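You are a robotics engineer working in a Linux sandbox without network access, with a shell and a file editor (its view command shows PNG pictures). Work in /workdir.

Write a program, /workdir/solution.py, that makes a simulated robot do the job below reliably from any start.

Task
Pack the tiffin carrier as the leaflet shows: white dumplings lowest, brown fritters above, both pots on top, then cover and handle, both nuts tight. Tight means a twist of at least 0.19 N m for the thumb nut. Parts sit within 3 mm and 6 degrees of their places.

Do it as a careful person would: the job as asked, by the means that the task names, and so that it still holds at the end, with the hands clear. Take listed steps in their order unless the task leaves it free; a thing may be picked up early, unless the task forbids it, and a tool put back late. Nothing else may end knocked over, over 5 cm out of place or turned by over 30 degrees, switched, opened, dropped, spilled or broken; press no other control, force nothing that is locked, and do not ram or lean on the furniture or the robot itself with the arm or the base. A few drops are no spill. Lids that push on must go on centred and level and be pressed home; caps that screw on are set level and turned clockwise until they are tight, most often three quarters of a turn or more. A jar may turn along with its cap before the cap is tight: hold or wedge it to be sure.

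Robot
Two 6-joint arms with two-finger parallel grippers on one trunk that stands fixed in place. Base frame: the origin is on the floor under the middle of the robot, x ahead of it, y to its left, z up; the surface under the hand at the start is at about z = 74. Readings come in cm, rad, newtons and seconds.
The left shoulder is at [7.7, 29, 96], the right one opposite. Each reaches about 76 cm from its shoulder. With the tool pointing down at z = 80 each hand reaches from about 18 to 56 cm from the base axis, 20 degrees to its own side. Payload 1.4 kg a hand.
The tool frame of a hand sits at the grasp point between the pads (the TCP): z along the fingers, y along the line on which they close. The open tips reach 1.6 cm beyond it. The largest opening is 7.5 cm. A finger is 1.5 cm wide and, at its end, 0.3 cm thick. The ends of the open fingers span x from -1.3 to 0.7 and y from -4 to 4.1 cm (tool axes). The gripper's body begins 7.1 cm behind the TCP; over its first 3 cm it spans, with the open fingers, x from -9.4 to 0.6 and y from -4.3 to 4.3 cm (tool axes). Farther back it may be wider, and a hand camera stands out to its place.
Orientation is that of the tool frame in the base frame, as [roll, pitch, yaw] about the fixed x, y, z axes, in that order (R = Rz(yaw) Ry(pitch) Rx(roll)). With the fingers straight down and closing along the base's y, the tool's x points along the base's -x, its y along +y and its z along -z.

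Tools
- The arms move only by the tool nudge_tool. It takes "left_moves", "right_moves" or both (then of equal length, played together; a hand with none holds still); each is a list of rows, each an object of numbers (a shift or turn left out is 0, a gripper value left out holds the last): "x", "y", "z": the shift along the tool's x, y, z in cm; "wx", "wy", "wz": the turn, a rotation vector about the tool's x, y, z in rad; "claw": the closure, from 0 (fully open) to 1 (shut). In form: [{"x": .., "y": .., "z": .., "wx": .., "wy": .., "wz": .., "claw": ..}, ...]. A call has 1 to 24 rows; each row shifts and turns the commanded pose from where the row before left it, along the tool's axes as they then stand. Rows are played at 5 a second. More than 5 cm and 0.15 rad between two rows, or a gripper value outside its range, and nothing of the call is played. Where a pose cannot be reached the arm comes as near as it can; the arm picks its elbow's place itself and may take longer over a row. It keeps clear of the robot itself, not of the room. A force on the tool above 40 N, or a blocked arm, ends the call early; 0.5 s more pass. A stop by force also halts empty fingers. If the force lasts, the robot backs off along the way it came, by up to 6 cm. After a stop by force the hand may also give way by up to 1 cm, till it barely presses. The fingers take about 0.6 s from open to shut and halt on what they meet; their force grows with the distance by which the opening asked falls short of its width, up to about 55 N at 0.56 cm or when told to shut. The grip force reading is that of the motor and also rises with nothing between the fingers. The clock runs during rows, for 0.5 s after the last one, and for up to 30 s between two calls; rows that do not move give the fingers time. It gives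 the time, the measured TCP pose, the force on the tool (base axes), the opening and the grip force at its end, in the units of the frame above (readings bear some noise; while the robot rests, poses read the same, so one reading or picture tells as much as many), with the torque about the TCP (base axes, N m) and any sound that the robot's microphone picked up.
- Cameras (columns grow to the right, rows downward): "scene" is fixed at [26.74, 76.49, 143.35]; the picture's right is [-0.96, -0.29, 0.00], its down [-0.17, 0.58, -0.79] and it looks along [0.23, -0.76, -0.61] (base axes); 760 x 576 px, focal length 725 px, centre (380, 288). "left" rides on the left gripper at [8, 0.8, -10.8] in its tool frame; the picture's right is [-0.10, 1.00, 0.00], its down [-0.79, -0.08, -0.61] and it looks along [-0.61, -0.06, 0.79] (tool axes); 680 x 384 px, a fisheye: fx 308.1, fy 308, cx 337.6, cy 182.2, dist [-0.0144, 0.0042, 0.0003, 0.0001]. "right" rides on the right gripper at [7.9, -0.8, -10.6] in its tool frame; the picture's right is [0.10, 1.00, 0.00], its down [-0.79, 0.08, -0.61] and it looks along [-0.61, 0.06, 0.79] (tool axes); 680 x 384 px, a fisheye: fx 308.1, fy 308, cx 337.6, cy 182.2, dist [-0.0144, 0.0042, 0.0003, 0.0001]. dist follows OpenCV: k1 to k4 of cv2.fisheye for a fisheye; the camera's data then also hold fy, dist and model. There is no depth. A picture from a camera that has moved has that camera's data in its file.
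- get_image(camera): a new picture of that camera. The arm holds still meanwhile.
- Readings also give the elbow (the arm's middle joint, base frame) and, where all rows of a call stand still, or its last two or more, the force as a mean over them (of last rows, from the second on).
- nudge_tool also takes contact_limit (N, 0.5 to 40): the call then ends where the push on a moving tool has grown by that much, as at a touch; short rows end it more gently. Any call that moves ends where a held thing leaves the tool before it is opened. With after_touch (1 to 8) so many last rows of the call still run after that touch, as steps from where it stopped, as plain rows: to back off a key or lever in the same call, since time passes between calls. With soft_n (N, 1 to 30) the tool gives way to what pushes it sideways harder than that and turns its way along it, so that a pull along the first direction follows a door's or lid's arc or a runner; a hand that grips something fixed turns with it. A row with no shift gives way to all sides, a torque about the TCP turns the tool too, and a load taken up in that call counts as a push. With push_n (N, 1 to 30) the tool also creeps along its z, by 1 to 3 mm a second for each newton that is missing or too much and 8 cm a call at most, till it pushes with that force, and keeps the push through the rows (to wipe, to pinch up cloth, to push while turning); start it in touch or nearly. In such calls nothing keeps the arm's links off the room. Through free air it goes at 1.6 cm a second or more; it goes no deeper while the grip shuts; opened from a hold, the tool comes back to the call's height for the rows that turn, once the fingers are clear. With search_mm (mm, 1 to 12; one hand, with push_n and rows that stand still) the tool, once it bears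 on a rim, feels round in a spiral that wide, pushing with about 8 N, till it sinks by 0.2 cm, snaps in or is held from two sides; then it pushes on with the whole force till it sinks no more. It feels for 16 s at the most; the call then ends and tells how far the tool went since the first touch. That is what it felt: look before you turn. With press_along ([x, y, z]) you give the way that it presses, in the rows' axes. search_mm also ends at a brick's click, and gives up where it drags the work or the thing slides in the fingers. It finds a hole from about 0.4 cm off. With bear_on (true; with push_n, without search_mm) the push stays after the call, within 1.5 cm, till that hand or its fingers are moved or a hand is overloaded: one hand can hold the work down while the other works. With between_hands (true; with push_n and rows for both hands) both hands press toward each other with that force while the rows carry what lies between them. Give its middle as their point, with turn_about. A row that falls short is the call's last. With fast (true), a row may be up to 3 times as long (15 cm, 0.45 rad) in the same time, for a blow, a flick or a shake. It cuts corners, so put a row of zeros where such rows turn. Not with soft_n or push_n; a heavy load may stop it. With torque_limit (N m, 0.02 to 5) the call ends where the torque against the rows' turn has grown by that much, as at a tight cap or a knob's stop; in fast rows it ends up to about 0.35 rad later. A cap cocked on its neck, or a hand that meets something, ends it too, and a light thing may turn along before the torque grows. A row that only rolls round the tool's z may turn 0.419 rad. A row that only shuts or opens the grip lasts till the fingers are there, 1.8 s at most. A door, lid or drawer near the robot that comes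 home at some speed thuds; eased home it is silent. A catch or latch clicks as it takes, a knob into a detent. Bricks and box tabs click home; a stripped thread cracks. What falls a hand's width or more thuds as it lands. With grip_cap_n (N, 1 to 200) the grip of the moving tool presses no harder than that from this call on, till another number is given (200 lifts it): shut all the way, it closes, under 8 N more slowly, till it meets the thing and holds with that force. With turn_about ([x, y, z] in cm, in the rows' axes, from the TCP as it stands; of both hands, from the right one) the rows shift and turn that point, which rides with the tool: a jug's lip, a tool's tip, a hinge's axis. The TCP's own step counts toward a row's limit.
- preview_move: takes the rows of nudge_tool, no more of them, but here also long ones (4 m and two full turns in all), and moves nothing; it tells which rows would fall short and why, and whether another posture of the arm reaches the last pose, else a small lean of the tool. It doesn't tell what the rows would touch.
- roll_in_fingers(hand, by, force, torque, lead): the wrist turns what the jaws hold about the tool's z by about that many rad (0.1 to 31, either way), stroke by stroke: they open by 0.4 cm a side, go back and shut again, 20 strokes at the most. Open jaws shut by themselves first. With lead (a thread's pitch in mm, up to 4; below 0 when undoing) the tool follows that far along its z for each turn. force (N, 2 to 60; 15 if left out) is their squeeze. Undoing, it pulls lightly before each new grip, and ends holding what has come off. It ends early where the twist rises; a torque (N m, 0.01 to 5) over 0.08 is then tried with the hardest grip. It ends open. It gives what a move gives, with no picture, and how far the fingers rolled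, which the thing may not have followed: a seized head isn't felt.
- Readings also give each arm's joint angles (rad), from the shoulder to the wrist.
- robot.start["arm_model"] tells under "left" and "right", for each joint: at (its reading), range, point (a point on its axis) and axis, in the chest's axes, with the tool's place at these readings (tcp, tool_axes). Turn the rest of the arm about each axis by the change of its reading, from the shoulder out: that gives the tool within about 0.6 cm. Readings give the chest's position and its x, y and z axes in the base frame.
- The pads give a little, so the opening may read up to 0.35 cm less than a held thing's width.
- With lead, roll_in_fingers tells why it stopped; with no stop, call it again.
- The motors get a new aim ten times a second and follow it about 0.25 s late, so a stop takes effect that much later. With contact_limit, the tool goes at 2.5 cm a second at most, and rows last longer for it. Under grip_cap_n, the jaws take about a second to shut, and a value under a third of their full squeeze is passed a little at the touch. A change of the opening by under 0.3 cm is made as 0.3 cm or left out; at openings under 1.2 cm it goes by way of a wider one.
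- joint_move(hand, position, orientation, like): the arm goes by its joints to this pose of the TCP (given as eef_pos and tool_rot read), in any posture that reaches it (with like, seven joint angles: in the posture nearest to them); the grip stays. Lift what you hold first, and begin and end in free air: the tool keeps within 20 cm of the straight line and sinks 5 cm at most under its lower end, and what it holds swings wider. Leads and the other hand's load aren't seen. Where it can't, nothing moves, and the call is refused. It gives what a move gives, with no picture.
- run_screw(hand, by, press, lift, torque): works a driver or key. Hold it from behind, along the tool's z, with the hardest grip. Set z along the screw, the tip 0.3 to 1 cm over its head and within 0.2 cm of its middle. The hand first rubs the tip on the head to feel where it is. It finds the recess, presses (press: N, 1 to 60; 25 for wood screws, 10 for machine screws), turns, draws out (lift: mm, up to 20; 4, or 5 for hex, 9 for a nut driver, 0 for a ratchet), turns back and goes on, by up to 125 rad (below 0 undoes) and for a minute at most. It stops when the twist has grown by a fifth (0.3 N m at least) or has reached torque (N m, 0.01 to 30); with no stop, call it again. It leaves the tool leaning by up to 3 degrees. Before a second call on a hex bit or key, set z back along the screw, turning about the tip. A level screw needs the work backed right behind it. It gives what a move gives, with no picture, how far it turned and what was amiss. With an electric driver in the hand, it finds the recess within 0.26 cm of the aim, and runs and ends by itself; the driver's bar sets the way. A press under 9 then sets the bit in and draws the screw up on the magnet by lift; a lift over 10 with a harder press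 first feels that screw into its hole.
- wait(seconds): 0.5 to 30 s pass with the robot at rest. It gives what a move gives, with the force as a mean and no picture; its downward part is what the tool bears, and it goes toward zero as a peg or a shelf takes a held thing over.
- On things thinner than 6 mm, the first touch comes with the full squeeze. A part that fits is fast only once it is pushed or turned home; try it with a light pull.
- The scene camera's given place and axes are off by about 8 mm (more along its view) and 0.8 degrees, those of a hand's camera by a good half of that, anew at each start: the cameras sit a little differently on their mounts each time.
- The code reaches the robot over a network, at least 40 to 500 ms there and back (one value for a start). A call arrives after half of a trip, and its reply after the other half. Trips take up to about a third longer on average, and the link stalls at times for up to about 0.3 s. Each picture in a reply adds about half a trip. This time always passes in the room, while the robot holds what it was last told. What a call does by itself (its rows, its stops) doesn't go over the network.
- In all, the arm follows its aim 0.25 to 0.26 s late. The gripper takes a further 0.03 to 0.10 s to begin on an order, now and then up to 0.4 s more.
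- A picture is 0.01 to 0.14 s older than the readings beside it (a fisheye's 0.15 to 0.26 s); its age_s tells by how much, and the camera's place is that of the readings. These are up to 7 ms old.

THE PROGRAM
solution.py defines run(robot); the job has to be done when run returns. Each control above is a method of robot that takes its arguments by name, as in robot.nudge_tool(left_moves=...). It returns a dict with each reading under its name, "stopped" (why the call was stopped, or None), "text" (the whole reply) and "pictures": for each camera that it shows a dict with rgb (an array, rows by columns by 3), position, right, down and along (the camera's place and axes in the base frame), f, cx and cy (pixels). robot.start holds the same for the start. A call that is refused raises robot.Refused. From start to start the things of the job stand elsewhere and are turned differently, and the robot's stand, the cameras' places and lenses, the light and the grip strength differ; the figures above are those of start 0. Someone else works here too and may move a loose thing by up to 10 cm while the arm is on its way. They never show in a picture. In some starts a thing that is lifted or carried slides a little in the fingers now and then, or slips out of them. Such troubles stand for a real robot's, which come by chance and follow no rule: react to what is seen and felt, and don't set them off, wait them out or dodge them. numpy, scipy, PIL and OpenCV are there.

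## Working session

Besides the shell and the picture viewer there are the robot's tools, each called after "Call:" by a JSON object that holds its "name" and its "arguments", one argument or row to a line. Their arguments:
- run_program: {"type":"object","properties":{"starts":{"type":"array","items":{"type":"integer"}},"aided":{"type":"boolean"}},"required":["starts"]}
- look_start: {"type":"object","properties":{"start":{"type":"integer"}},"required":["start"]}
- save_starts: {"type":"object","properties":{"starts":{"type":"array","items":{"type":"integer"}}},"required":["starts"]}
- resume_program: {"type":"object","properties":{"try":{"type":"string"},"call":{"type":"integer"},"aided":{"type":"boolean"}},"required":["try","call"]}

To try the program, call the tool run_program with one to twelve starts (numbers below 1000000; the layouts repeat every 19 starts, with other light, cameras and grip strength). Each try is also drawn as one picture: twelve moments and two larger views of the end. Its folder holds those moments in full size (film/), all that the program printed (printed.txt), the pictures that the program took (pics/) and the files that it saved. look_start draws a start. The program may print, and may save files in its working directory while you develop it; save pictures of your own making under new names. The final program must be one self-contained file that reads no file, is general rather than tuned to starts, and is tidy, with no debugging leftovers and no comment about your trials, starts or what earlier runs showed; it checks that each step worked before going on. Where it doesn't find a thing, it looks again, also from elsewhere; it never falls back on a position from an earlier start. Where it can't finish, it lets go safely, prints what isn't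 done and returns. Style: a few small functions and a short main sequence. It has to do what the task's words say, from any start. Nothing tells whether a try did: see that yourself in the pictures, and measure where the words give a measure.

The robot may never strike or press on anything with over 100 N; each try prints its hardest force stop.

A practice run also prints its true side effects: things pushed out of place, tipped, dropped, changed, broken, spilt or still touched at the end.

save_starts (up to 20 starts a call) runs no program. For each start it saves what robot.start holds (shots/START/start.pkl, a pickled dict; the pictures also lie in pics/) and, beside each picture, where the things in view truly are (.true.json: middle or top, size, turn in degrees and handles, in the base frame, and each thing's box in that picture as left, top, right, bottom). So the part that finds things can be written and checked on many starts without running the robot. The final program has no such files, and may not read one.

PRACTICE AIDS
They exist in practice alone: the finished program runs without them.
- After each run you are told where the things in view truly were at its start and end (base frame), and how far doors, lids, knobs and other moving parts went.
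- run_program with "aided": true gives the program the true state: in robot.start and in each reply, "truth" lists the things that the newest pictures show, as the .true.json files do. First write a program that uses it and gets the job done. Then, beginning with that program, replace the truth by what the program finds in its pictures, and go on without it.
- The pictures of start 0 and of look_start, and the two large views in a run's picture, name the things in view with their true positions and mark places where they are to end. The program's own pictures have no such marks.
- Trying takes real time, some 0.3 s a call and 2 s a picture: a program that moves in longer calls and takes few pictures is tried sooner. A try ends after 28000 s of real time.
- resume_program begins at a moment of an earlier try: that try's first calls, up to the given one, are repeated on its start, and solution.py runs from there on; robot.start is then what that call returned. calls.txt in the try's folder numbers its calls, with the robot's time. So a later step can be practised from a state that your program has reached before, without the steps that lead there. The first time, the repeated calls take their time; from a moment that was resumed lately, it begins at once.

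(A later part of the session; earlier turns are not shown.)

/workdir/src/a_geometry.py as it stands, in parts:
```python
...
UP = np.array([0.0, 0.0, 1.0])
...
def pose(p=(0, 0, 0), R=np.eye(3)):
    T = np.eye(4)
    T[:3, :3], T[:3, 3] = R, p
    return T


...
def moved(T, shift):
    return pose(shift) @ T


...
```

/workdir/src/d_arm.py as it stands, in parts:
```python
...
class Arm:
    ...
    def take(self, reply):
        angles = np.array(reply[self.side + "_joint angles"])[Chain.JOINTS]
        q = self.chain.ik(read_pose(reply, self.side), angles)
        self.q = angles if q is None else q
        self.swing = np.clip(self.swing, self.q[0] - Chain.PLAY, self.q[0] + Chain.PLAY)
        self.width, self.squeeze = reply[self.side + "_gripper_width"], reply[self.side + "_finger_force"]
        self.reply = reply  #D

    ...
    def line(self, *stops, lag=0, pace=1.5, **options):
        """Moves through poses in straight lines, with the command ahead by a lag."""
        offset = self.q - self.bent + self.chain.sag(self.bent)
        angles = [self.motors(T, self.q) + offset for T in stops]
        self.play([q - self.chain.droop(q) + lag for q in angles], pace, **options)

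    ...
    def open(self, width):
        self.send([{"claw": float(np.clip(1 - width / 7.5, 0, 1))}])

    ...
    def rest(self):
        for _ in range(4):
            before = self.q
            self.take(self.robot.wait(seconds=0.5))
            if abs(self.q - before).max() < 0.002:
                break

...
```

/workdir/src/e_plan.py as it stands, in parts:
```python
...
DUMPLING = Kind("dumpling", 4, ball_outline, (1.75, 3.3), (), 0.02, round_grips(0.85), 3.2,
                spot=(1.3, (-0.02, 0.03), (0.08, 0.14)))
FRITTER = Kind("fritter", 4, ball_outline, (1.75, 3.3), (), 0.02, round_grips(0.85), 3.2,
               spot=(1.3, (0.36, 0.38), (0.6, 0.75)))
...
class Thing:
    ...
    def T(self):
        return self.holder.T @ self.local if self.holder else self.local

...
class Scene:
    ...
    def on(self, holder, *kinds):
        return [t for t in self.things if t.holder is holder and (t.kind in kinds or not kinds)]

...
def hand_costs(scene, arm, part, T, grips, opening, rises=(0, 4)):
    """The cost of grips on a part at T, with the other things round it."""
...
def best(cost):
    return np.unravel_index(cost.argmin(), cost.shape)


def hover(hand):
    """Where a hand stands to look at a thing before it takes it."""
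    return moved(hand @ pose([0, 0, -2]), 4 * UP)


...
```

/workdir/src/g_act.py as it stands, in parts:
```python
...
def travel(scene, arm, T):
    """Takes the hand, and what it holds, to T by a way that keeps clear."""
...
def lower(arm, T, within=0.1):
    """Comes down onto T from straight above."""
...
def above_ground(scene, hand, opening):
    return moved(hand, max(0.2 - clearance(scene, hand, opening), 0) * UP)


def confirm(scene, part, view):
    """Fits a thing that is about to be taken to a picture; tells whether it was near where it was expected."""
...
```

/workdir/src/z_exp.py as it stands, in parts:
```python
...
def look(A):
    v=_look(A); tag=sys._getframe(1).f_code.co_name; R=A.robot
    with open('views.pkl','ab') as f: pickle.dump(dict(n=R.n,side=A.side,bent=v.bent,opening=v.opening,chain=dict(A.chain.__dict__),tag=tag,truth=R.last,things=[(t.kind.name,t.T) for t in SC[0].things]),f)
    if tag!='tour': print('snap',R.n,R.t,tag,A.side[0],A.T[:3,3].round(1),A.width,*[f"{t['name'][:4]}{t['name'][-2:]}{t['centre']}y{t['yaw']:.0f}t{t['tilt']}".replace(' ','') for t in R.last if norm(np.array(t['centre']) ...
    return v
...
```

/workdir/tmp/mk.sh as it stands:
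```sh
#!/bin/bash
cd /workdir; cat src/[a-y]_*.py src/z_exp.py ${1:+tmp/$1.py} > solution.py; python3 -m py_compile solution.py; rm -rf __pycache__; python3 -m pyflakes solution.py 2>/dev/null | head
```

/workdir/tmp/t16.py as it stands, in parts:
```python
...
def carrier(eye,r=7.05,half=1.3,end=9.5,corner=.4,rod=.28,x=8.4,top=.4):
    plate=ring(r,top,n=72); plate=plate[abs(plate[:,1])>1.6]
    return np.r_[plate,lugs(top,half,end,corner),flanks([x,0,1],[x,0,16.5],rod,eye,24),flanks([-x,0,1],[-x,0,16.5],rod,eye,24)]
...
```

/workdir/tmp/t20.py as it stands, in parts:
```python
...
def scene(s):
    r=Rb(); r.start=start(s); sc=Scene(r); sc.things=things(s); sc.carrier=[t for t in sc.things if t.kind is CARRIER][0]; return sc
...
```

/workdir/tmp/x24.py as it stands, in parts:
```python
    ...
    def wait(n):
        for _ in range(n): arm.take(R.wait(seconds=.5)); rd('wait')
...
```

```bash
cd /workdir; cat > tmp/x26.py <<'E'
RESUME='052_start51/ck1.pkl'; LAST=1
def probe(scene):
    arm=scene.right; R=arm.robot; dice=np.random.default_rng(1)
    def claw(w,cap=200,**k): 
        t=arm.reply['t']; r=R.nudge_tool(right_moves=[{'claw':1-w/7.5,**k}],grip_cap_n=cap); arm.take(r)
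        if r['stopped']: arm.aimed=arm.q
        return f"{arm.width}/{arm.squeeze}{'S' if r['stopped'] else ''}"
    methods={'cap1':(0,1),'cap2':(0,2),'direct3.2':(3.2,),'direct3.1':(3.1,)}
    parts=scene.on(None,DUMPLING)[:3]+scene.on(None,FRITTER)[:3]
    for part,(name,m) in zip(parts,methods.items()):
        kind=part.kind; print('BALL',kind.name,part.T[:3,3],name)
        grip=kind.grips[best(hand_costs(scene,arm,part,part.T,kind.grips,5))]
        out=[]
        for block in range(2):
          travel(scene,arm,hover(part.T@grip)); claw(5); arm.rest()
          confirm(scene,part,arm.look()); T=above_ground(scene,part.T@grip,5); lower(arm,T)
          for k in range(22):
            s=claw(*m)
            w=arm.width
            try: arm.line(moved(T,.3*UP),moved(T,.6*UP),moved(T,.3*UP),T)
            except Trouble: s+='s'
            out.append(s+(f'>{arm.width}/{arm.squeeze}' if abs(w-arm.width)>.03 else ''))
            claw(dice.uniform(4.2,5.2))
            if k%3==2: arm.line(T@pose([0,dice.uniform(-.3,.3),0]))
          arm.line(moved(arm.T,5*UP))
        print('RES',*out)
PROBE=probe
E
bash tmp/mk.sh x26; grep -n "def gape" -A8 src/e_plan.py; grep -n "DUMPLING =\|FRITTER =\|POT =" src/*.py
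```

```text
217:def gape(part):
218-    """How far the fingers open to take a thing."""
219-    kind = part.kind
220-    return kind.width + (2.4 if kind.lugged else 1.0 if isinstance(part.holder, Thing) else 1.8)
221-
222-
223-def alike(kind, cost):
224-    """For each grip, the least cost among the grips that are the same on this thing."""
225-    if not kind.lugged:
src/e_plan.py:63:DUMPLING = Kind("dumpling", 4, ball_outline, (1.75, 3.3), (), 0.02, round_grips(0.85), 3.2,
src/e_plan.py:65:FRITTER = Kind("fritter", 4, ball_outline, (1.75, 3.3), (), 0.02, round_grips(0.85), 3.2,
src/e_plan.py:67:POT = Kind("pot", 2, pot_outline, (2.4, 3.6), (28, 90), 0.05, round_grips(2.4, range(0, 85, 4)), 4.85, 30,
```

Call:
{"name": "resume_program", "arguments": {
  "try": "052_start51",
  "call": 107,
  "aided": true
}}

```text
start 51: the program ran to its end; ended at 1004 s after 702 calls; force stops 0; side effects: carrier dumpling broken; carrier dumpling broken; carrier fritter broken; picture: runs/055_start51/film.png
truly, at the start (base frame, cm): tiffin carrier middle [54.5, -7.7, 82.5], turned -90.0 degrees; four-well tier middle [58.1, 31.0, 77.5], turned -50.0 degrees; rice dumpling middle [38.9, 7.4, 76.4], turned 12.0 degrees; rice dumpling middle [39.5, 1.9, 76.4], turned 163.0 degrees; rice dumpling middle [38.4, -8.6, 76.4], turned -21.0 degrees; rice dumpling middle [38.7, -14.2, 76.4], turned -90.0 degrees; four-well tier middle [38.1, 31.0, 77.5], turned -93.0 degrees; unniyappam fritter middle [31.2, 5.1, 76.4], turned 92.0 degrees; unniyappam fritter middle [32.3, -1.4, 76.4], turned -90.0 degrees; unniyappam fritter middle [29.3, -8.1, 76.4], turned 123.0 degrees; unniyappam fritter middle [31.1, -14.4, 76.4], turned 165.0 degrees; two-well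 tier middle [54.0, -43.2, 77.5], turned -82.0 degrees; chutney pot middle [60.9, 9.6, 76.5], turned -91.0 degrees; chutney pot middle [33.1, 17.9, 77.0], turned -96.0 degrees; carrier cover middle [33.5, -37.9, 76.4], turned 179.0 degrees; carrying handle middle [49.7, -24.2, 78.0], turned -3.0 degrees
truly, at the end (base frame, cm): tiffin carrier middle [54.5, -7.7, 82.5], turned -90.0 degrees; four-well tier middle [58.1, 31.0, 77.5], turned -50.0 degrees; rice dumpling middle [38.9, 7.4, 76.4], turned 12.0 degrees; rice dumpling middle [39.5, 2.2, 76.4], turned 150.0 degrees; rice dumpling middle [38.1, -9.2, 76.4], turned -19.0 degrees; rice dumpling middle [38.6, -14.5, 76.4], turned -89.0 degrees; four-well tier middle [38.1, 31.0, 77.5], turned -93.0 degrees; unniyappam fritter middle [31.2, 5.1, 76.4], turned 92.0 degrees; unniyappam fritter middle [31.8, -2.4, 76.4], turned -116.0 degrees; unniyappam fritter middle [29.3, -8.1, 76.4], turned 123.0 degrees; unniyappam fritter middle [31.2, -14.4, 76.4], turned 165.0 degrees; two-well tier middle [54.0, -43.2, 77.5], turned -82.0 degrees; chutney pot middle [60.9, 9.6, 76.5], turned -91.0 degrees; chutney pot middle [33.1, 17.9, 77.0], turned -96.0 degrees; carrier cover middle [33.5, -37.9, 76.4], turned 179.0 degrees; carrying handle middle [49.7, -24.2, 78.0], turned -3.0 degrees
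0 troubles; The carrier is packed.
```

```bash
cd /workdir; grep -h -E "^(BALL|RES)" runs/055_start51/out.txt | cut -c1-1200; grep TEXT runs/055_start51/out.txt | cut -c1-200 | sed 's/TEXT [0-9]*//' | sort | uniq -c | sort -rn | head; grep TEXT runs/053*/out.txt | head -3;  grep -h -E "^(BALL|RES)" runs/053*/out.txt | cut -c1-900
```

```text
BALL dumpling [ 38.55 -13.56  74.68] cap1
RES 3.2/1.8>2.95/3.4 3.28/1.1 3.29/0.9 3.4/0.4>3.04/2.5 3.28/2.1 3.38/0.4 3.38/0.5>2.92/4.1 3.06/2.3 3.29/1.2 3.4/0.8>2.92/4.4 3.33/0.9 2.95/3.6 3.28/1.0 3.38/0.6 3.29/1.2 3.4/0.6>3.04/2.8 3.22/8.7>3.1/2.5 3.17/3.3>3.13/2.3 2.97/3.3 3.37/1.1 3.13/3.3 3.06/2.6 3.38/0.4 3.29/1.2 3.4/0.9>3.04/2.8 3.37/0.7 3.37/1.1 3.22/8.0>3.11/1.7 3.24/1.1 3.26/10.8>3.1/2.5 3.4/0.3>2.92/4.2 3.24/1.4 3.26/1.5 3.24/8.5>3.11/1.8 3.24/1.0 3.08/2.2>2.97/3.5 3.38/0.7>3.02/2.6 3.02/7.3>2.59/5.1 2.88/4.5>2.83/2.2 3.04/0.9 3.06/1.2 2.81/2.8 2.93/1.6 2.97/0.5
BALL dumpling [38.16 -8.03 74.72] cap2
RES 3.2/1.7 2.95/3.3 3.15/13.0>2.83/5.5 2.92/4.6 2.84/5.2 3.01/3.8 3.13/1.8 3.15/14.9>2.81/5.8 3.22/0.7 3.17/1.8 3.17/9.2>3.02/2.3 3.17/1.1 2.83/5.1 2.84/4.1 2.95/4.9 3.08/7.3>3.01/2.7 3.13/1.7 3.19/1.3 3.08/9.4>2.95/3.5 3.22/2.1 3.17/1.9 2.77/7.5 3.19/1.7 3.08/4.1>3.04/3.2 3.01/2.6 2.84/4.9 3.04/4.5>3.01/2.4 3.13/6.3>3.04/2.3 3.1/5.8>3.02/2.9 3.17/1.7 3.02/2.5 2.99/7.8>2.9/3.9 2.97/4.0 2.97/5.2 3.02/3.5 3.22/2.0 2.97/7.4>2.92/4.0 3.01/2.9 2.84/4.3 3.02/4.5 3.08/3.7>3.04/3.0 2.99/6.0>2.93/3.6 3.17/1.3 3.02/3.0
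BALL dumpling [39.32  2.47 74.69] direct3.2
RES 3.11/1.9S 3.08/2.0S 3.2/2.0S 3.1/2.7S 3.08/2.1 3.2/1.2S 3.13/1.5S 3.1/2.5S 3.2/1.4S 3.1/2.0S 3.1/2.3S 3.17/0.1S 3.17/0.4 3.17/0.4 3.17/0.7 3.17/0.0 3.17/0.3 3.17/0.1 3.19/0.0 3.19/0.1 3.19/0.0 3.19/0.1 3.19/0.3 3.19/0.0 3.19/0.0 3.19/0.1 3.19/0.5 3.19/0.1 3.19/0.0 3.19/0.0 3.19/0.1 3.19/0.1 3.19/0.1 3.19/0.0 3.19/0.0 3.19/0.1 3.19/0.1 3.19/0.0 3.19/0.1 3.19/0.2 3.2/0.1 3.19/0.1 3.19/0.1 3.19/0.1
BALL fritter [32.09 -0.76 74.59] direct3.1
RES 3.01/2.7S 2.86/4.4S>3.11/2.1 2.99/3.4S 2.92/3.7S 2.99/3.4S 2.99/3.9S 3.08/0.5S 3.08/0.0 3.08/0.1 3.08/0.0 3.08/0.0 3.08/0.0 3.08/0.1 3.08/0.0 3.08/0.1 3.1/0.9 3.08/0.1 3.08/0.0 3.08/0.0 3.08/0.0 3.08/0.0 3.08/0.1 3.1/0.3 3.06/0.0 3.06/0.1 3.06/0.1 3.06/0.1 3.06/0.1 3.06/0.1 3.06/0.1 3.06/0.0 3.06/0.1 3.06/0.1 3.06/0.0 3.06/0.1 3.06/0.1 3.06/0.1 3.06/0.6 3.06/0.0 3.06/0.2 3.06/0.0 3.06/0.0 3.06/0.0 3.08/0.1
     18     stopped in row 1 (right hand): the held thing left the tool; the commanded pose is now the measured onegrep: runs/053*/out.txt: No such file or directory
grep: runs/053*/out.txt: No such file or directory
```

```bash
cd /workdir; cat > tmp/x27.py <<'E'
RESUME='052_start51/ck1.pkl'; LAST=1
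def probe(scene):
    arm=scene.right; R=arm.robot; dice=np.random.default_rng(1)
    def rows(rs,cap=200):
        t=arm.reply['t']; r=R.nudge_tool(right_moves=rs,grip_cap_n=cap); arm.take(r)
        if r['stopped']: arm.aimed=arm.q
        return f"{arm.width}/{arm.squeeze}({r['t']-t:.1f}){'S' if r['stopped'] else ''}"
    c=lambda w,**k: {'claw':1-w/7.5,**k}
    print('RES empty',*[f"{w}:"+rows([c(w)]) for w in (4,3.95,3.9,3.85,3.8,3.7,3.6,3.5,3.3,3.1,3.15,3.2,3.25,3.3,3.4,3.5,3.7,3.9)])
    print('RES empty moving',*[f"{w}:"+rows([c(w,x=0.01)]) for w in (7.5,3.2,3.2,7.5,3.2,3.2,5,3.2,5,3.2,5,3.2)])
    methods={'3.35':lambda:rows([c(3.35)]),'3.3':lambda:rows([c(3.3)]),
      'moving3.2':lambda:rows([c(3.2,x=0.01)]),
      'ramp':lambda:rows([c(w) for w in np.linspace(4,3.2,9)]),
      'ramp moving':lambda:rows([c(w,x=.01*(-1)**i) for i,w in enumerate(np.linspace(4,3.2,9))]),
      'cap2+3.2':lambda:rows([c(3.2)],2),'cap5+3.1':lambda:rows([c(3.1)],5),
      '3.5,3.2':lambda:rows([c(3.5),c(3.2)]),'3.6,3.3':lambda:rows([c(3.6),c(3.3)])}
    parts=scene.on(None,DUMPLING)[:3]+scene.on(None,FRITTER)[:3]; part=None
    for name,m in methods.items():
        if part is None:
            part=parts.pop(0); kind=part.kind; print('BALL',kind.name,part.T[:3,3])
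            grip=kind.grips[best(hand_costs(scene,arm,part,part.T,kind.grips,5))]
            travel(scene,arm,hover(part.T@grip)); rows([c(5)]); arm.rest()
            confirm(scene,part,arm.look()); T=above_ground(scene,part.T@grip,5); lower(arm,T)
        out=[]
        for k in range(10):
            s=m(); w=arm.width; arm.take(R.wait(seconds=.7))
            out.append(s+(f'>{arm.width}/{arm.squeeze}' if abs(w-arm.width)>.03 else ''))
            dent=arm.width<3.25 and arm.squeeze<0.5
            rows([c(5)]); arm.line(T)
            if dent: part=None; out.append('DENT'); arm.line(moved(arm.T,5*UP)); break
        print('RES',name,*out)
    arm.line(moved(arm.T,5*UP))
PROBE=probe
E
bash tmp/mk.sh x27
```

```text
(no output)
```

Call:
{"name": "resume_program", "arguments": {
  "try": "052_start51",
  "call": 107,
  "aided": true
}}

```text
start 51: the program ran to its end; ended at 585 s after 360 calls; force stops 0; side effects: carrier dumpling broken; carrier dumpling broken; carrier dumpling broken; carrier fritter broken; carrier fritter broken; picture: runs/056_start51/film.png
truly, at the start (base frame, cm): tiffin carrier middle [54.5, -7.7, 82.5], turned -90.0 degrees; four-well tier middle [58.1, 31.0, 77.5], turned -50.0 degrees; rice dumpling middle [38.9, 7.4, 76.4], turned 12.0 degrees; rice dumpling middle [39.5, 1.9, 76.4], turned 163.0 degrees; rice dumpling middle [38.4, -8.6, 76.4], turned -21.0 degrees; rice dumpling middle [38.7, -14.2, 76.4], turned -90.0 degrees; four-well tier middle [38.1, 31.0, 77.5], turned -93.0 degrees; unniyappam fritter middle [31.2, 5.1, 76.4], turned 92.0 degrees; unniyappam fritter middle [32.3, -1.4, 76.4], turned -90.0 degrees; unniyappam fritter middle [29.3, -8.1, 76.4], turned 123.0 degrees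; unniyappam fritter middle [31.1, -14.4, 76.4], turned 165.0 degrees; two-well tier middle [54.0, -43.2, 77.5], turned -82.0 degrees; chutney pot middle [60.9, 9.6, 76.5], turned -91.0 degrees; chutney pot middle [33.1, 17.9, 77.0], turned -96.0 degrees; carrier cover middle [33.5, -37.9, 76.4], turned 179.0 degrees; carrying handle middle [49.7, -24.2, 78.0], turned -3.0 degrees
truly, at the end (base frame, cm): tiffin carrier middle [54.5, -7.7, 82.5], turned -90.0 degrees; four-well tier middle [58.1, 31.0, 77.5], turned -50.0 degrees; rice dumpling middle [39.1, 7.5, 76.4], turned 14.0 degrees; rice dumpling middle [39.9, 1.9, 76.4], turned 165.0 degrees; rice dumpling middle [38.8, -8.6, 76.4], turned -20.0 degrees; rice dumpling middle [39.3, -14.2, 76.4], turned -89.0 degrees; four-well tier middle [38.1, 31.0, 77.5], turned -93.0 degrees; unniyappam fritter middle [31.5, 4.9, 76.4], turned 93.0 degrees; unniyappam fritter middle [32.7, -1.4, 76.4], turned -89.0 degrees; unniyappam fritter middle [28.3, -9.3, 75.6], turned 70.0 degrees; unniyappam fritter middle [31.8, -14.5, 76.4], turned 166.0 degrees; two-well tier middle [54.0, -43.2, 77.5], turned -82.0 degrees; chutney pot middle [60.9, 9.6, 76.5], turned -91.0 degrees; chutney pot middle [33.1, 17.9, 77.0], turned -96.0 degrees; carrier cover middle [33.5, -37.9, 76.4], turned 179.0 degrees; carrying handle middle [49.7, -24.2, 78.0], turned -3.0 degrees
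0 troubles; The carrier is packed.
```

```bash
cd /workdir; grep -h -E "^(BALL|RES)" runs/056_start51/out.txt | cut -c1-1200
```

```text
RES empty 4:4.0/0.0(1.0) 3.95:4.0/0.1(0.8) 3.9:4.0/0.0(0.7) 3.85:4.0/0.0(0.8) 3.8:3.71/0.1(1.3) 3.7:3.71/0.2(0.8) 3.6:3.71/0.0(0.8) 3.5:3.4/0.0(1.2) 3.3:3.4/0.1(0.8) 3.1:3.1/0.1(1.3) 3.15:3.1/0.1(0.8) 3.2:3.1/0.0(0.8) 3.25:3.1/0.0(0.7) 3.3:3.4/0.1(0.8) 3.4:3.4/0.0(0.8) 3.5:3.4/0.1(0.8) 3.7:3.71/0.1(1.2) 3.9:4.0/0.0(1.3)
RES empty moving 7.5:7.51/0.0(1.3) 3.2:3.17/0.1(1.0) 3.2:3.17/0.1(0.8) 7.5:7.51/0.0(1.0) 3.2:3.22/0.0(1.5) 3.2:3.22/0.1(0.7) 5:5.02/0.0(1.0) 3.2:3.22/0.1(1.0) 5:5.02/0.0(1.0) 3.2:3.22/0.1(0.9) 5:5.02/0.0(1.0) 3.2:3.22/0.0(1.0)
BALL dumpling [ 38.55 -13.56  74.68]
RES 3.35 3.35/0.5(1.0)S 3.35/0.9(1.1)S 3.31/0.0(1.5)S 3.31/0.0(1.0) 3.31/0.5(1.0) 3.31/0.0(0.9) 3.31/0.5(0.9) 3.31/0.4(1.0) 3.31/0.1(1.0) 3.31/0.0(0.9)
RES 3.3 3.31/0.0(0.9) 3.31/0.0(1.0) 3.31/0.0(1.0) 3.31/0.3(1.0) 3.31/0.1(1.0) 3.31/0.1(1.0) 3.31/0.1(1.0) 3.31/0.0(0.8) 3.31/0.0(1.0) 3.31/0.0(1.0)
RES moving3.2 3.22/0.2(1.0) DENT
BALL dumpling [38.16 -8.03 74.72]
RES ramp 3.2/1.8(2.8) 3.17/1.6(2.6) 3.13/2.0(2.5) 3.2/0.9(2.8) 3.2/1.9(2.8) 3.29/0.7(2.8)>3.17/0.0 DENT
BALL dumpling [39.32  2.47 74.69]
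RES ramp moving 3.19/1.5(2.5) 3.19/1.7(2.9)S 3.15/1.9(2.6) 3.13/1.6(2.4)S 3.2/1.1(2.8) 3.04/2.0(3.0) 3.17/1.6(2.8) 3.19/1.6(2.5)S 3.17/2.0(2.6) 3.17/1.8(2.6)
RES cap2+3.2 3.01/2.9(2.0)S>3.06/2.9 3.01/2.6(2.0)S>3.06/2.2 3.01/2.6(2.0)S>3.06/2.9 3.31/0.1(2.5)S>3.06/2.4 3.01/2.3(2.0)S>3.06/2.2 3.2/1.4(1.7) 3.24/1.2(2.1) 3.19/1.4(2.0)S 3.24/0.1(2.5)S DENT
BALL fritter [32.09 -0.76 74.59]
RES cap5+3.1 3.19/0.4(2.7)S>3.13/2.6 3.1/0.0(2.6)S DENT
BALL fritter [ 31.04 -13.89  74.57]
RES 3.5,3.2 3.22/0.1(1.7) DENT
BALL fritter [29.12 -7.6  74.64]
RES 3.6,3.3 3.13/2.3(1.2)S 3.13/2.3(1.2)S 3.28/1.1(1.1) 3.29/1.2(1.1) 3.37/0.6(1.7) 3.26/0.0(1.7) 3.26/0.2(1.7) 3.26/0.1(1.7) 3.26/0.1(1.7) 3.26/0.1(1.7)
```

```bash
cd /workdir; cat > tmp/x28.py <<'E'
LAST=1
def probe(scene):
    R=scene.right.robot; dice=np.random.default_rng(int(1000*scene.carrier.T[0,3])); t0=R.t
    def claw(arm,w,cap=200):
        t=R.t; r=R.nudge_tool(**{arm.side+'_moves':[{'claw':1-w/7.5}]},grip_cap_n=cap); arm.take(r)
        if r['stopped']: arm.aimed=arm.q
        return arm.width,arm.squeeze,round(r['t']-t,2),int(bool(r['stopped']))
    parts=scene.on(None,DUMPLING)+scene.on(None,FRITTER)
    for i,part in enumerate(parts):
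        kind=part.kind; dent=0
        for block in range(4):
          if R.t-t0>950 or dent>=2: break
          try:
            cost={a:hand_costs(scene,a,part,part.T,kind.grips,5) for a in scene.arms}; arm=min(cost,key=lambda a:cost[a].min())
            if cost[arm].min()>4: break
            grip=kind.grips[best(cost[arm])]
            travel(scene,arm,hover(part.T@grip)); claw(arm,5)
            confirm(scene,part,arm.look()); T=above_ground(scene,part.T@grip,5); lower(arm,T)
            for k in range(20):
              cap=float(dice.choice([1,1,1.5,2,2,3])); w0=arm.width
              a=claw(arm,0,cap); arm.take(R.wait(seconds=.6)); w,f=arm.width,arm.squeeze
              print('REP',i,kind.name,arm.side,cap,w0,*a,w,f)
              dent=dent+1 if f<(3.42-w)*7.5-1.4 else 0
              if w<2.65: dent=2
              claw(arm,dice.uniform(3.65,5))
              if a[3]: arm.line(T)
              if dent>=2: print('DENT'); break
            claw(arm,5); arm.line(moved(arm.T,5*UP))
          except Trouble as e: print('skip',e); claw(arm,5); arm.line(moved(arm.T,5*UP)); break
PROBE=probe
E
bash tmp/mk.sh x28
```

```text
(no output)
```

Call:
{"name": "run_program", "arguments": {
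  "starts": [38,40,41,44,46,47],
  "aided": true
}}

```text
start 38: the program ran to its end; ended at 1234 s after 815 calls; force stops 0; side effects: carrier dumpling broken; carrier dumpling broken; carrier dumpling broken; picture: runs/057_start38/film.png
truly, at the start (base frame, cm): tiffin carrier middle [65.3, -10.2, 82.5], turned -83.0 degrees; four-well tier middle [70.2, 28.3, 77.4], turned -128.0 degrees; rice dumpling middle [50.7, 2.0, 76.4], turned 171.0 degrees; rice dumpling middle [48.7, -6.4, 76.4], turned -90.0 degrees; rice dumpling middle [51.7, -13.1, 76.4], turned 3.0 degrees; rice dumpling middle [48.7, -19.2, 76.4], turned -90.0 degrees; four-well tier middle [46.2, 24.5, 77.5], turned -86.0 degrees; unniyappam fritter middle [39.7, 1.5, 76.4], turned 55.0 degrees; unniyappam fritter middle [42.3, -6.4, 76.4], turned -90.0 degrees; unniyappam fritter middle [42.3, -12.8, 76.4], turned -90.0 degrees; unniyappam fritter middle [39.7, -18.2, 76.4], turned 85.0 degrees; two-well tier middle [67.1, -50.5, 77.5], turned -131.0 degrees; chutney pot middle [68.8, 9.4, 77.0], turned -74.0 degrees; chutney pot middle [58.3, 5.4, 76.5], turned -28.0 degrees; carrier cover middle [42.8, -45.3, 76.4], turned 105.0 degrees; carrying handle middle [60.1, -30.3, 78.0], turned 0.0 degrees
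truly, at the end (base frame, cm): tiffin carrier middle [65.3, -10.2, 82.5], turned -83.0 degrees; four-well tier middle [70.2, 28.3, 77.4], turned -128.0 degrees; rice dumpling middle [51.2, 1.9, 76.4], turned 176.0 degrees; rice dumpling middle [48.7, -6.4, 76.4], turned -89.0 degrees; rice dumpling middle [51.6, -13.1, 76.4], turned 3.0 degrees; rice dumpling middle [48.6, -19.0, 76.4], turned -93.0 degrees; four-well tier middle [46.2, 24.5, 77.5], turned -86.0 degrees; unniyappam fritter middle [39.7, 1.6, 76.4], turned 55.0 degrees; unniyappam fritter middle [42.3, -6.3, 76.4], turned -90.0 degrees; unniyappam fritter middle [42.3, -12.7, 76.4], turned -90.0 degrees; unniyappam fritter middle [39.7, -18.3, 76.4], turned 85.0 degrees; two-well tier middle [67.1, -50.5, 77.5], turned -131.0 degrees; chutney pot middle [68.8, 9.4, 77.0], turned -74.0 degrees; chutney pot middle [58.3, 5.4, 76.5], turned -28.0 degrees; carrier cover middle [42.8, -45.3, 76.4], turned 105.0 degrees; carrying handle middle [60.1, -30.3, 78.0], turned 0.0 degrees
0 troubles; The carrier is packed.

start 40: the program ran to its end; ended at 1188 s after 986 calls; force stops 0; side effects: carrier dumpling broken; carrier dumpling broken; carrier dumpling broken; carrier fritter broken; picture: runs/057_start40/film.png
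truly, at the start (base frame, cm): tiffin carrier middle [51.5, 3.7, 82.5], turned -89.0 degrees; four-well tier middle [55.8, 38.1, 77.5], turned -16.0 degrees; rice dumpling middle [38.4, 10.7, 76.4], turned 112.0 degrees; rice dumpling middle [39.2, 5.2, 76.4], turned 174.0 degrees; rice dumpling middle [36.5, -0.7, 76.4], turned 146.0 degrees; rice dumpling middle [37.0, -7.6, 76.4], turned 95.0 degrees; four-well tier middle [35.6, 35.6, 77.5], turned -92.0 degrees; unniyappam fritter middle [29.0, 6.7, 76.4], turned 84.0 degrees; unniyappam fritter middle [31.0, 1.7, 76.4], turned -89.0 degrees; unniyappam fritter middle [29.3, -4.0, 76.4], turned 35.0 degrees; unniyappam fritter middle [31.3, -11.1, 76.4], turned -89.0 degrees; two-well tier middle [59.5, -42.1, 77.5], turned -122.0 degrees; chutney pot middle [55.5, 24.6, 77.0], turned 7.0 degrees; chutney pot middle [45.4, 20.1, 77.0], turned -92.0 degrees; carrier cover middle [32.5, -41.0, 76.4], turned 141.0 degrees; carrying handle middle [46.9, -18.5, 78.0], turned -27.0 degrees
truly, at the end (base frame, cm): tiffin carrier middle [51.5, 3.7, 82.5], turned -89.0 degrees; four-well tier middle [55.8, 38.1, 77.5], turned -16.0 degrees; rice dumpling middle [38.4, 10.5, 76.4], turned 116.0 degrees; rice dumpling middle [39.2, 5.3, 76.4], turned 175.0 degrees; rice dumpling middle [36.7, -0.7, 76.4], turned 146.0 degrees; rice dumpling middle [37.0, -7.1, 76.4], turned 90.0 degrees; four-well tier middle [35.6, 35.6, 77.5], turned -92.0 degrees; unniyappam fritter middle [29.0, 6.7, 76.4], turned 84.0 degrees; unniyappam fritter middle [31.2, 1.7, 76.4], turned -87.0 degrees; unniyappam fritter middle [29.3, -4.0, 76.4], turned 35.0 degrees; unniyappam fritter middle [31.3, -11.1, 76.4], turned -88.0 degrees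; two-well tier middle [59.5, -42.1, 77.5], turned -122.0 degrees; chutney pot middle [55.5, 24.6, 77.0], turned 7.0 degrees; chutney pot middle [45.4, 20.1, 77.0], turned -92.0 degrees; carrier cover middle [32.5, -41.0, 76.4], turned 141.0 degrees; carrying handle middle [46.9, -18.5, 78.0], turned -27.0 degrees
0 troubles; The carrier is packed.

start 41: the program ran to its end; ended at 1252 s after 865 calls; force stops 0; side effects: carrier dumpling broken; carrier fritter broken; carrier fritter broken; picture: runs/057_start41/film.png
truly, at the start (base frame, cm): tiffin carrier middle [51.1, -13.9, 82.5], turned -92.0 degrees; four-well tier middle [53.1, 23.3, 77.5], turned -50.0 degrees; rice dumpling middle [31.9, 1.3, 75.7], turned 169.0 degrees; rice dumpling middle [31.8, -11.2, 76.4], turned -104.0 degrees; rice dumpling middle [33.7, -17.8, 76.4], turned -90.0 degrees; rice dumpling middle [32.1, -26.4, 76.4], turned 148.0 degrees; four-well tier middle [28.1, 27.8, 77.5], turned -147.0 degrees; unniyappam fritter middle [26.0, -3.1, 76.4], turned -63.0 degrees; unniyappam fritter middle [24.3, -11.1, 76.4], turned -54.0 degrees; unniyappam fritter middle [25.2, -20.4, 76.4], turned -144.0 degrees; unniyappam fritter middle [24.8, -30.5, 75.6], turned -20.0 degrees; two-well tier middle [47.3, -51.6, 77.5], turned -92.0 degrees; chutney pot middle [35.0, 12.2, 77.0], turned -73.0 degrees; chutney pot middle [38.9, 4.1, 77.0], turned 168.0 degrees; carrier cover middle [30.9, -50.9, 76.4], turned -92.0 degrees; carrying handle middle [44.7, -36.2, 78.0], turned -2.0 degrees
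truly, at the end (base frame, cm): tiffin carrier middle [51.1, -13.9, 82.5], turned -92.0 degrees; four-well tier middle [53.1, 23.3, 77.5], turned -50.0 degrees; rice dumpling middle [31.8, 1.2, 75.7], turned 170.0 degrees; rice dumpling middle [32.3, -11.2, 76.4], turned -106.0 degrees; rice dumpling middle [34.6, -18.2, 76.4], turned -84.0 degrees; rice dumpling middle [32.2, -26.2, 76.4], turned 146.0 degrees; four-well tier middle [28.1, 27.8, 77.5], turned -147.0 degrees; unniyappam fritter middle [26.7, -3.0, 76.4], turned -65.0 degrees; unniyappam fritter middle [23.5, -10.2, 75.7], turned -94.0 degrees; unniyappam fritter middle [25.7, -20.3, 76.4], turned -142.0 degrees; unniyappam fritter middle [24.8, -30.5, 75.6], turned -20.0 degrees; two-well tier middle [47.3, -51.6, 77.5], turned -92.0 degrees; chutney pot middle [35.0, 12.2, 77.0], turned -73.0 degrees; chutney pot middle [38.9, 4.1, 77.0], turned 168.0 degrees; carrier cover middle [30.9, -50.9, 76.4], turned -92.0 degrees; carrying handle middle [44.7, -36.2, 78.0], turned -2.0 degrees
0 troubles; The carrier is packed.

start 44: the program ran to its end; ended at 1205 s after 842 calls; force stops 0; side effects: carrier dumpling broken; picture: runs/057_start44/film.png
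truly, at the start (base frame, cm): tiffin carrier middle [65.0, -6.9, 82.5], turned -84.0 degrees; four-well tier middle [68.6, 31.2, 77.5], turned -118.0 degrees; rice dumpling middle [52.1, 4.6, 76.4], turned 78.0 degrees; rice dumpling middle [52.1, -1.8, 76.4], turned -111.0 degrees; rice dumpling middle [50.2, -10.8, 76.4], turned -94.0 degrees; rice dumpling middle [50.5, -18.0, 76.4], turned -94.0 degrees; four-well tier middle [42.2, 33.1, 77.5], turned -99.0 degrees; unniyappam fritter middle [45.5, 1.6, 76.4], turned -94.0 degrees; unniyappam fritter middle [45.0, -4.7, 76.4], turned -94.0 degrees; unniyappam fritter middle [44.6, -11.1, 76.4], turned -94.0 degrees; unniyappam fritter middle [44.1, -17.5, 76.4], turned -94.0 degrees; two-well tier middle [66.1, -51.2, 77.5], turned -6.0 degrees; chutney pot middle [70.9, 15.2, 77.0], turned 178.0 degrees; chutney pot middle [60.3, 12.0, 77.0], turned -116.0 degrees; carrier cover middle [44.4, -51.6, 76.4], turned 163.0 degrees; carrying handle middle [55.5, -31.4, 78.0], turned 155.0 degrees
truly, at the end (base frame, cm): tiffin carrier middle [65.0, -6.9, 82.5], turned -84.0 degrees; four-well tier middle [68.6, 31.2, 77.5], turned -118.0 degrees; rice dumpling middle [51.9, 7.4, 75.6], turned -29.0 degrees; rice dumpling middle [51.8, -2.1, 76.4], turned -110.0 degrees; rice dumpling middle [50.1, -10.7, 76.4], turned -94.0 degrees; rice dumpling middle [50.4, -17.9, 76.4], turned -95.0 degrees; four-well tier middle [42.2, 33.1, 77.5], turned -99.0 degrees; unniyappam fritter middle [45.6, 1.6, 76.4], turned -94.0 degrees; unniyappam fritter middle [45.1, -4.7, 76.4], turned -94.0 degrees; unniyappam fritter middle [44.6, -11.1, 76.4], turned -94.0 degrees; unniyappam fritter middle [44.2, -17.6, 76.4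], turned -100.0 degrees; two-well tier middle [66.1, -51.2, 77.5], turned -6.0 degrees; chutney pot middle [70.9, 15.2, 77.0], turned 178.0 degrees; chutney pot middle [60.3, 12.0, 77.0], turned -116.0 degrees; carrier cover middle [44.4, -51.6, 76.4], turned 163.0 degrees; carrying handle middle [55.5, -31.4, 78.0], turned 155.0 degrees
0 troubles; The carrier is packed.

start 46: the program ran to its end; ended at 1158 s after 891 calls; force stops 0; side effects: carrier dumpling broken; carrier fritter broken; picture: runs/057_start46/film.png
truly, at the start (base frame, cm): tiffin carrier middle [66.6, -10.8, 82.5], turned -87.0 degrees; four-well tier middle [73.8, 24.1, 77.4], turned 68.0 degrees; rice dumpling middle [52.4, -2.2, 76.4], turned -159.0 degrees; rice dumpling middle [53.1, -11.9, 76.4], turned -88.0 degrees; rice dumpling middle [53.4, -18.3, 76.4], turned -88.0 degrees; rice dumpling middle [53.7, -24.7, 76.4], turned -88.0 degrees; four-well tier middle [45.6, 29.9, 77.5], turned -101.0 degrees; unniyappam fritter middle [46.4, -5.7, 76.4], turned -88.0 degrees; unniyappam fritter middle [46.7, -12.1, 76.4], turned -88.0 degrees; unniyappam fritter middle [44.3, -20.1, 76.4], turned -173.0 degrees; unniyappam fritter middle [46.0, -27.7, 76.4], turned -134.0 degrees; two-well tier middle [71.1, -55.0, 77.5], turned 22.0 degrees; chutney pot middle [72.3, 7.5, 77.0], turned 80.0 degrees; chutney pot middle [52.4, 13.6, 77.0], turned 37.0 degrees; carrier cover middle [50.4, -52.3, 76.4], turned -86.0 degrees; carrying handle middle [50.9, -37.9, 78.0], turned -178.0 degrees
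truly, at the end (base frame, cm): tiffin carrier middle [66.6, -10.8, 82.5], turned -87.0 degrees; four-well tier middle [73.8, 24.1, 77.4], turned 68.0 degrees; rice dumpling middle [52.3, -2.1, 76.4], turned -162.0 degrees; rice dumpling middle [53.1, -11.8, 76.4], turned -89.0 degrees; rice dumpling middle [53.4, -18.2, 76.4], turned -87.0 degrees; rice dumpling middle [53.7, -24.5, 76.4], turned -88.0 degrees; four-well tier middle [45.6, 29.9, 77.5], turned -101.0 degrees; unniyappam fritter middle [46.5, -5.7, 76.4], turned -88.0 degrees; unniyappam fritter middle [46.8, -11.9, 76.4], turned -89.0 degrees; unniyappam fritter middle [44.6, -19.8, 76.4], turned -173.0 degrees; unniyappam fritter middle [46.0, -27.5, 76.4], turned -135.0 degrees; two-well tier middle [71.1, -55.0, 77.5], turned 22.0 degrees; chutney pot middle [72.3, 7.5, 77.0], turned 80.0 degrees; chutney pot middle [52.4, 13.6, 77.0], turned 37.0 degrees; carrier cover middle [50.4, -52.3, 76.4], turned -86.0 degrees; carrying handle middle [50.9, -37.9, 78.0], turned -178.0 degrees
0 troubles; The carrier is packed.

start 47: the program ran to its end; ended at 1201 s after 980 calls; force stops 0; side effects: carrier dumpling broken; picture: runs/057_start47/film.png
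truly, at the start (base frame, cm): tiffin carrier middle [58.5, -13.5, 82.5], turned -100.0 degrees; four-well tier middle [63.7, 33.1, 77.5], turned -110.0 degrees; rice dumpling middle [43.7, 7.0, 75.7], turned 92.0 degrees; rice dumpling middle [43.6, -5.6, 76.4], turned -119.0 degrees; rice dumpling middle [42.4, -12.7, 76.4], turned -19.0 degrees; rice dumpling middle [45.0, -20.9, 76.4], turned -140.0 degrees; four-well tier middle [40.8, 27.1, 77.5], turned -87.0 degrees; unniyappam fritter middle [35.8, -0.1, 76.4], turned -168.0 degrees; unniyappam fritter middle [34.8, -5.9, 76.4], turned -178.0 degrees; unniyappam fritter middle [36.5, -15.1, 76.4], turned -88.0 degrees; unniyappam fritter middle [36.6, -21.5, 76.4], turned -88.0 degrees; two-well tier middle [59.8, -46.5, 77.5], turned 66.0 degrees; chutney pot middle [64.9, 12.8, 77.0], turned 108.0 degrees; chutney pot middle [52.7, 14.4, 77.0], turned -100.0 degrees; carrier cover middle [36.6, -52.4, 76.4], turned -87.0 degrees; carrying handle middle [56.1, -28.9, 78.0], turned -1.0 degrees
truly, at the end (base frame, cm): tiffin carrier middle [58.5, -13.5, 82.5], turned -100.0 degrees; four-well tier middle [63.7, 33.1, 77.5], turned -110.0 degrees; rice dumpling middle [43.7, 6.8, 75.6], turned 91.0 degrees; rice dumpling middle [43.3, -5.4, 76.4], turned -118.0 degrees; rice dumpling middle [42.7, -13.0, 76.4], turned -19.0 degrees; rice dumpling middle [45.1, -21.0, 76.4], turned -139.0 degrees; four-well tier middle [40.8, 27.1, 77.5], turned -87.0 degrees; unniyappam fritter middle [35.8, -0.1, 76.4], turned -168.0 degrees; unniyappam fritter middle [34.8, -5.9, 76.4], turned -178.0 degrees; unniyappam fritter middle [36.5, -15.1, 76.4], turned -88.0 degrees; unniyappam fritter middle [36.6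, -21.5, 76.4], turned -88.0 degrees; two-well tier middle [59.8, -46.5, 77.5], turned 66.0 degrees; chutney pot middle [64.9, 12.8, 77.0], turned 108.0 degrees; chutney pot middle [52.7, 14.4, 77.0], turned -100.0 degrees; carrier cover middle [36.6, -52.4, 76.4], turned -87.0 degrees; carrying handle middle [56.1, -28.9, 78.0], turned -1.0 degrees
0 troubles; The carrier is packed.
```

```bash
cd /workdir; cat > tmp/t90.py <<'E'
import glob,numpy as np,collections
R=[]
for f in sorted(glob.glob('runs/057_*/out.txt')):
    L=[l.split() for l in open(f) if l.startswith(('REP','DENT'))]
    for i,l in enumerate(L):
        if l[0]=='DENT':
            print(f[5:16]); [print('   ',*x[1:]) for x in L[max(0,i-4):i]]
        else: R.append([float(x) for x in l[4:]])
R=np.array(R); print(len(R))
for cap in (1,1.5,2,3):
    r=R[R[:,0]==cap]; print(cap,len(r),np.percentile(r[:,6],[0,1,3,10,25,50,75,90]).round(2),'stops',r[:,5].sum())
E
python3 tmp/t90.py
```

```text
057_start38
    1 dumpling right 1.0 4.73 3.09 2.3 2.4 0 3.09 2.6
    1 dumpling right 3.0 4.49 3.03 10.0 1.9 0 2.92 4.6
    1 dumpling right 1.0 4.11 3.43 0.7 1.5 0 2.65 2.5
    1 dumpling right 2.0 4.96 2.96 3.9 2.9 0 2.92 2.0
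057_start38
    2 dumpling right 1.5 4.28 3.3 0.6 1.6 0 2.75 13.0
    2 dumpling right 1.0 4.96 2.75 5.0 2.8 0 2.72 4.5
    2 dumpling right 1.0 4.52 3.03 1.3 2.1 0 3.03 1.3
    2 dumpling right 1.0 4.73 2.96 1.9 2.2 0 2.96 1.0
057_start38
    3 dumpling right 1.0 4.93 2.99 5.4 2.7 0 2.96 3.5
    3 dumpling right 2.0 4.56 3.16 9.9 1.8 0 3.03 3.0
    3 dumpling right 3.0 4.93 3.2 1.3 2.3 0 2.86 4.6
    3 dumpling right 2.0 4.45 2.79 15.5 2.4 0 2.58 6.4
057_start40
    0 dumpling right 2.0 4.31 3.15 1.8 1.3 0 3.15 1.6
    0 dumpling right 3.0 4.65 3.12 1.9 1.6 0 2.94 16.0
    0 dumpling right 3.0 4.46 2.7 6.7 1.7 0 2.66 4.2
    0 dumpling right 1.0 4.26 2.98 0.9 1.6 0 2.98 1.4
057_start40
    1 dumpling left 1.0 4.08 2.94 5.7 1.7 0 2.91 4.0
    1 dumpling left 3.0 4.01 3.08 9.5 1.2 0 2.87 5.2
    1 dumpling left 1.5 4.86 3.29 1.3 1.8 0 2.83 0.5
    1 dumpling left 1.5 4.54 2.98 2.1 1.8 0 2.98 1.8
057_start40
    1 dumpling left 1.5 4.54 2.98 2.1 1.8 0 2.98 1.8
   
    2 dumpling left 2.0 5.0 3.1 5.3 1.8 0 3.04 2.5
    2 dumpling left 1.5 4.94 2.94 10.5 2.3 0 2.49 15.6
057_start40
    4 fritter left 1.5 3.9 3.21 1.5 1.1 0 3.21 1.2
    4 fritter left 3.0 4.22 3.08 7.1 1.2 0 2.98 2.9
    4 fritter left 1.0 4.58 3.29 0.6 1.6 0 3.29 1.8
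    4 fritter left 1.0 5.0 3.21 0.2 2.0 0 2.58 11.6
057_start41
    0 dumpling right 1.0 3.77 3.2 1.1 1.2 0 3.2 0.5
    0 dumpling right 2.0 4.51 2.96 6.3 1.8 0 2.87 2.8
    0 dumpling right 1.0 3.67 3.09 1.3 1.4 0 3.09 1.0
    0 dumpling right 1.0 4.3 3.08 8.4 1.5 0 2.96 2.0
057_start41
    1 dumpling right 1.0 4.78 3.15 3.4 1.8 0 3.13 2.2
    1 dumpling right 1.0 4.42 3.15 5.6 1.6 0 3.08 2.7
    1 dumpling right 1.0 3.88 3.18 4.7 1.1 0 3.13 2.3
    1 dumpling right 2.0 4.22 3.25 1.1 1.8 0 2.55 13.2
057_start41
    3 dumpling left 1.5 4.17 3.26 9.8 1.4 0 3.13 2.8
    3 dumpling left 1.5 5.03 3.26 1.6 2.0 0 3.26 1.6
    3 dumpling left 1.5 3.98 3.3 1.5 1.4 0 3.3 1.0
    3 dumpling left 2.0 4.59 3.32 1.4 1.8 0 2.62 14.9
057_start41
    4 fritter left 1.0 4.15 2.99 1.3 1.8 0 2.99 1.5
    4 fritter left 2.0 4.0 3.04 1.9 1.6 0 3.04 1.8
    4 fritter left 2.0 4.85 2.79 5.0 2.2 0 2.75 3.9
    4 fritter left 2.0 3.66 2.7 1.0 1.6 0 2.14 12.4
057_start41
    5 fritter right 2.0 4.33 3.04 4.4 1.6 0 2.99 2.5
    5 fritter right 1.0 3.69 2.91 6.1 1.8 0 2.86 3.5
    5 fritter right 2.0 3.84 3.16 1.1 1.4 0 2.79 4.4
    5 fritter right 1.0 4.88 3.3 1.1 2.0 0 2.55 10.9
057_start41
    6 fritter left 2.0 4.37 2.99 5.5 2.1 0 2.96 4.1
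    6 fritter left 2.0 4.45 3.25 8.9 1.6 0 3.13 2.1
    6 fritter left 2.0 4.91 3.33 1.1 2.0 0 2.92 4.2
    6 fritter left 2.0 3.93 2.99 18.9 1.9 0 2.6 4.8
057_start44
    1 dumpling right 1.0 4.44 3.29 1.5 1.6 0 3.29 1.0
    1 dumpling right 3.0 4.38 3.04 3.4 1.6 0 3.04 2.6
    1 dumpling right 2.0 4.03 3.15 5.0 1.2 0 3.08 2.6
    1 dumpling right 1.0 4.69 3.04 2.6 2.3 0 2.45 10.1
057_start44
    2 dumpling right 3.0 4.38 3.08 8.3 1.6 0 2.87 4.7
    2 dumpling right 1.0 4.87 3.29 0.9 2.0 0 3.29 1.1
    2 dumpling right 1.5 4.58 2.9 5.3 2.4 0 2.87 4.0
    2 dumpling right 2.0 4.79 3.22 1.1 1.9 0 2.59 0.9
057_start44
    3 dumpling left 1.0 3.78 3.39 0.4 1.1 0 2.94 3.4
    3 dumpling left 1.0 4.87 3.29 0.9 1.9 0 3.29 0.8
    3 dumpling left 1.0 4.27 3.29 1.1 1.9 0 3.29 1.0
    3 dumpling left 2.0 4.3 0.0 30.5 3.4 0 0.0 30.2
057_start46
    0 dumpling right 1.0 4.09 2.94 4.4 1.8 0 2.9 4.2
    0 dumpling right 2.0 4.93 3.04 3.8 1.8 0 2.97 2.8
    0 dumpling right 1.0 4.48 3.33 0.8 1.6 0 3.33 0.6
    0 dumpling right 2.0 4.2 2.9 13.8 2.0 0 2.42 16.5
057_start46
   
    1 dumpling right 2.0 4.97 3.15 10.4 2.0 0 2.69 7.3
    1 dumpling right 2.0 3.81 2.83 5.2 1.3 0 2.76 3.1
    1 dumpling right 1.0 4.48 3.01 0.9 1.7 0 3.01 1.1
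057_start46
   
    2 dumpling right 2.0 5.11 3.22 1.1 2.1 0 3.01 8.5
    2 dumpling right 1.0 4.93 3.33 0.5 1.8 0 3.33 0.5
    2 dumpling right 2.0 4.55 3.25 0.6 1.7 0 2.62 17.2
057_start46
    3 dumpling right 3.0 4.65 2.9 6.7 1.7 0 2.83 3.5
    3 dumpling right 1.0 5.04 3.15 0.4 2.0 0 3.15 1.0
    3 dumpling right 1.5 4.55 3.08 1.5 1.8 0 3.08 1.1
    3 dumpling right 2.0 3.88 2.87 3.8 1.3 0 2.87 2.7
057_start46
    4 fritter right 1.0 4.97 3.39 0.1 1.8 0 3.39 0.3
    4 fritter right 2.0 4.87 3.11 5.2 1.8 0 3.04 2.9
    4 fritter right 1.0 4.06 3.18 5.9 1.3 0 3.11 2.5
    4 fritter right 2.0 4.2 3.01 2.1 2.0 0 2.48 9.0
057_start47
    0 dumpling right 2.0 3.95 3.27 1.1 1.1 0 2.94 3.6
    0 dumpling right 1.0 3.74 3.35 0.7 1.0 0 3.35 0.5
    0 dumpling right 3.0 4.35 3.05 4.3 1.4 0 3.02 3.2
    0 dumpling right 1.0 4.72 2.95 18.1 2.2 0 2.44 16.9
1230
1 436 [2.44 2.66 2.82 2.93 3.06 3.21 3.29 3.33] stops 0.0
1.5 206 [2.49 2.73 2.78 2.88 3.01 3.08 3.22 3.26] stops 0.0
2 395 [0.   2.55 2.74 2.83 2.91 3.01 3.09 3.21] stops 0.0
3 193 [2.65 2.73 2.76 2.81 2.87 2.92 2.99 3.04] stops 0.0
```

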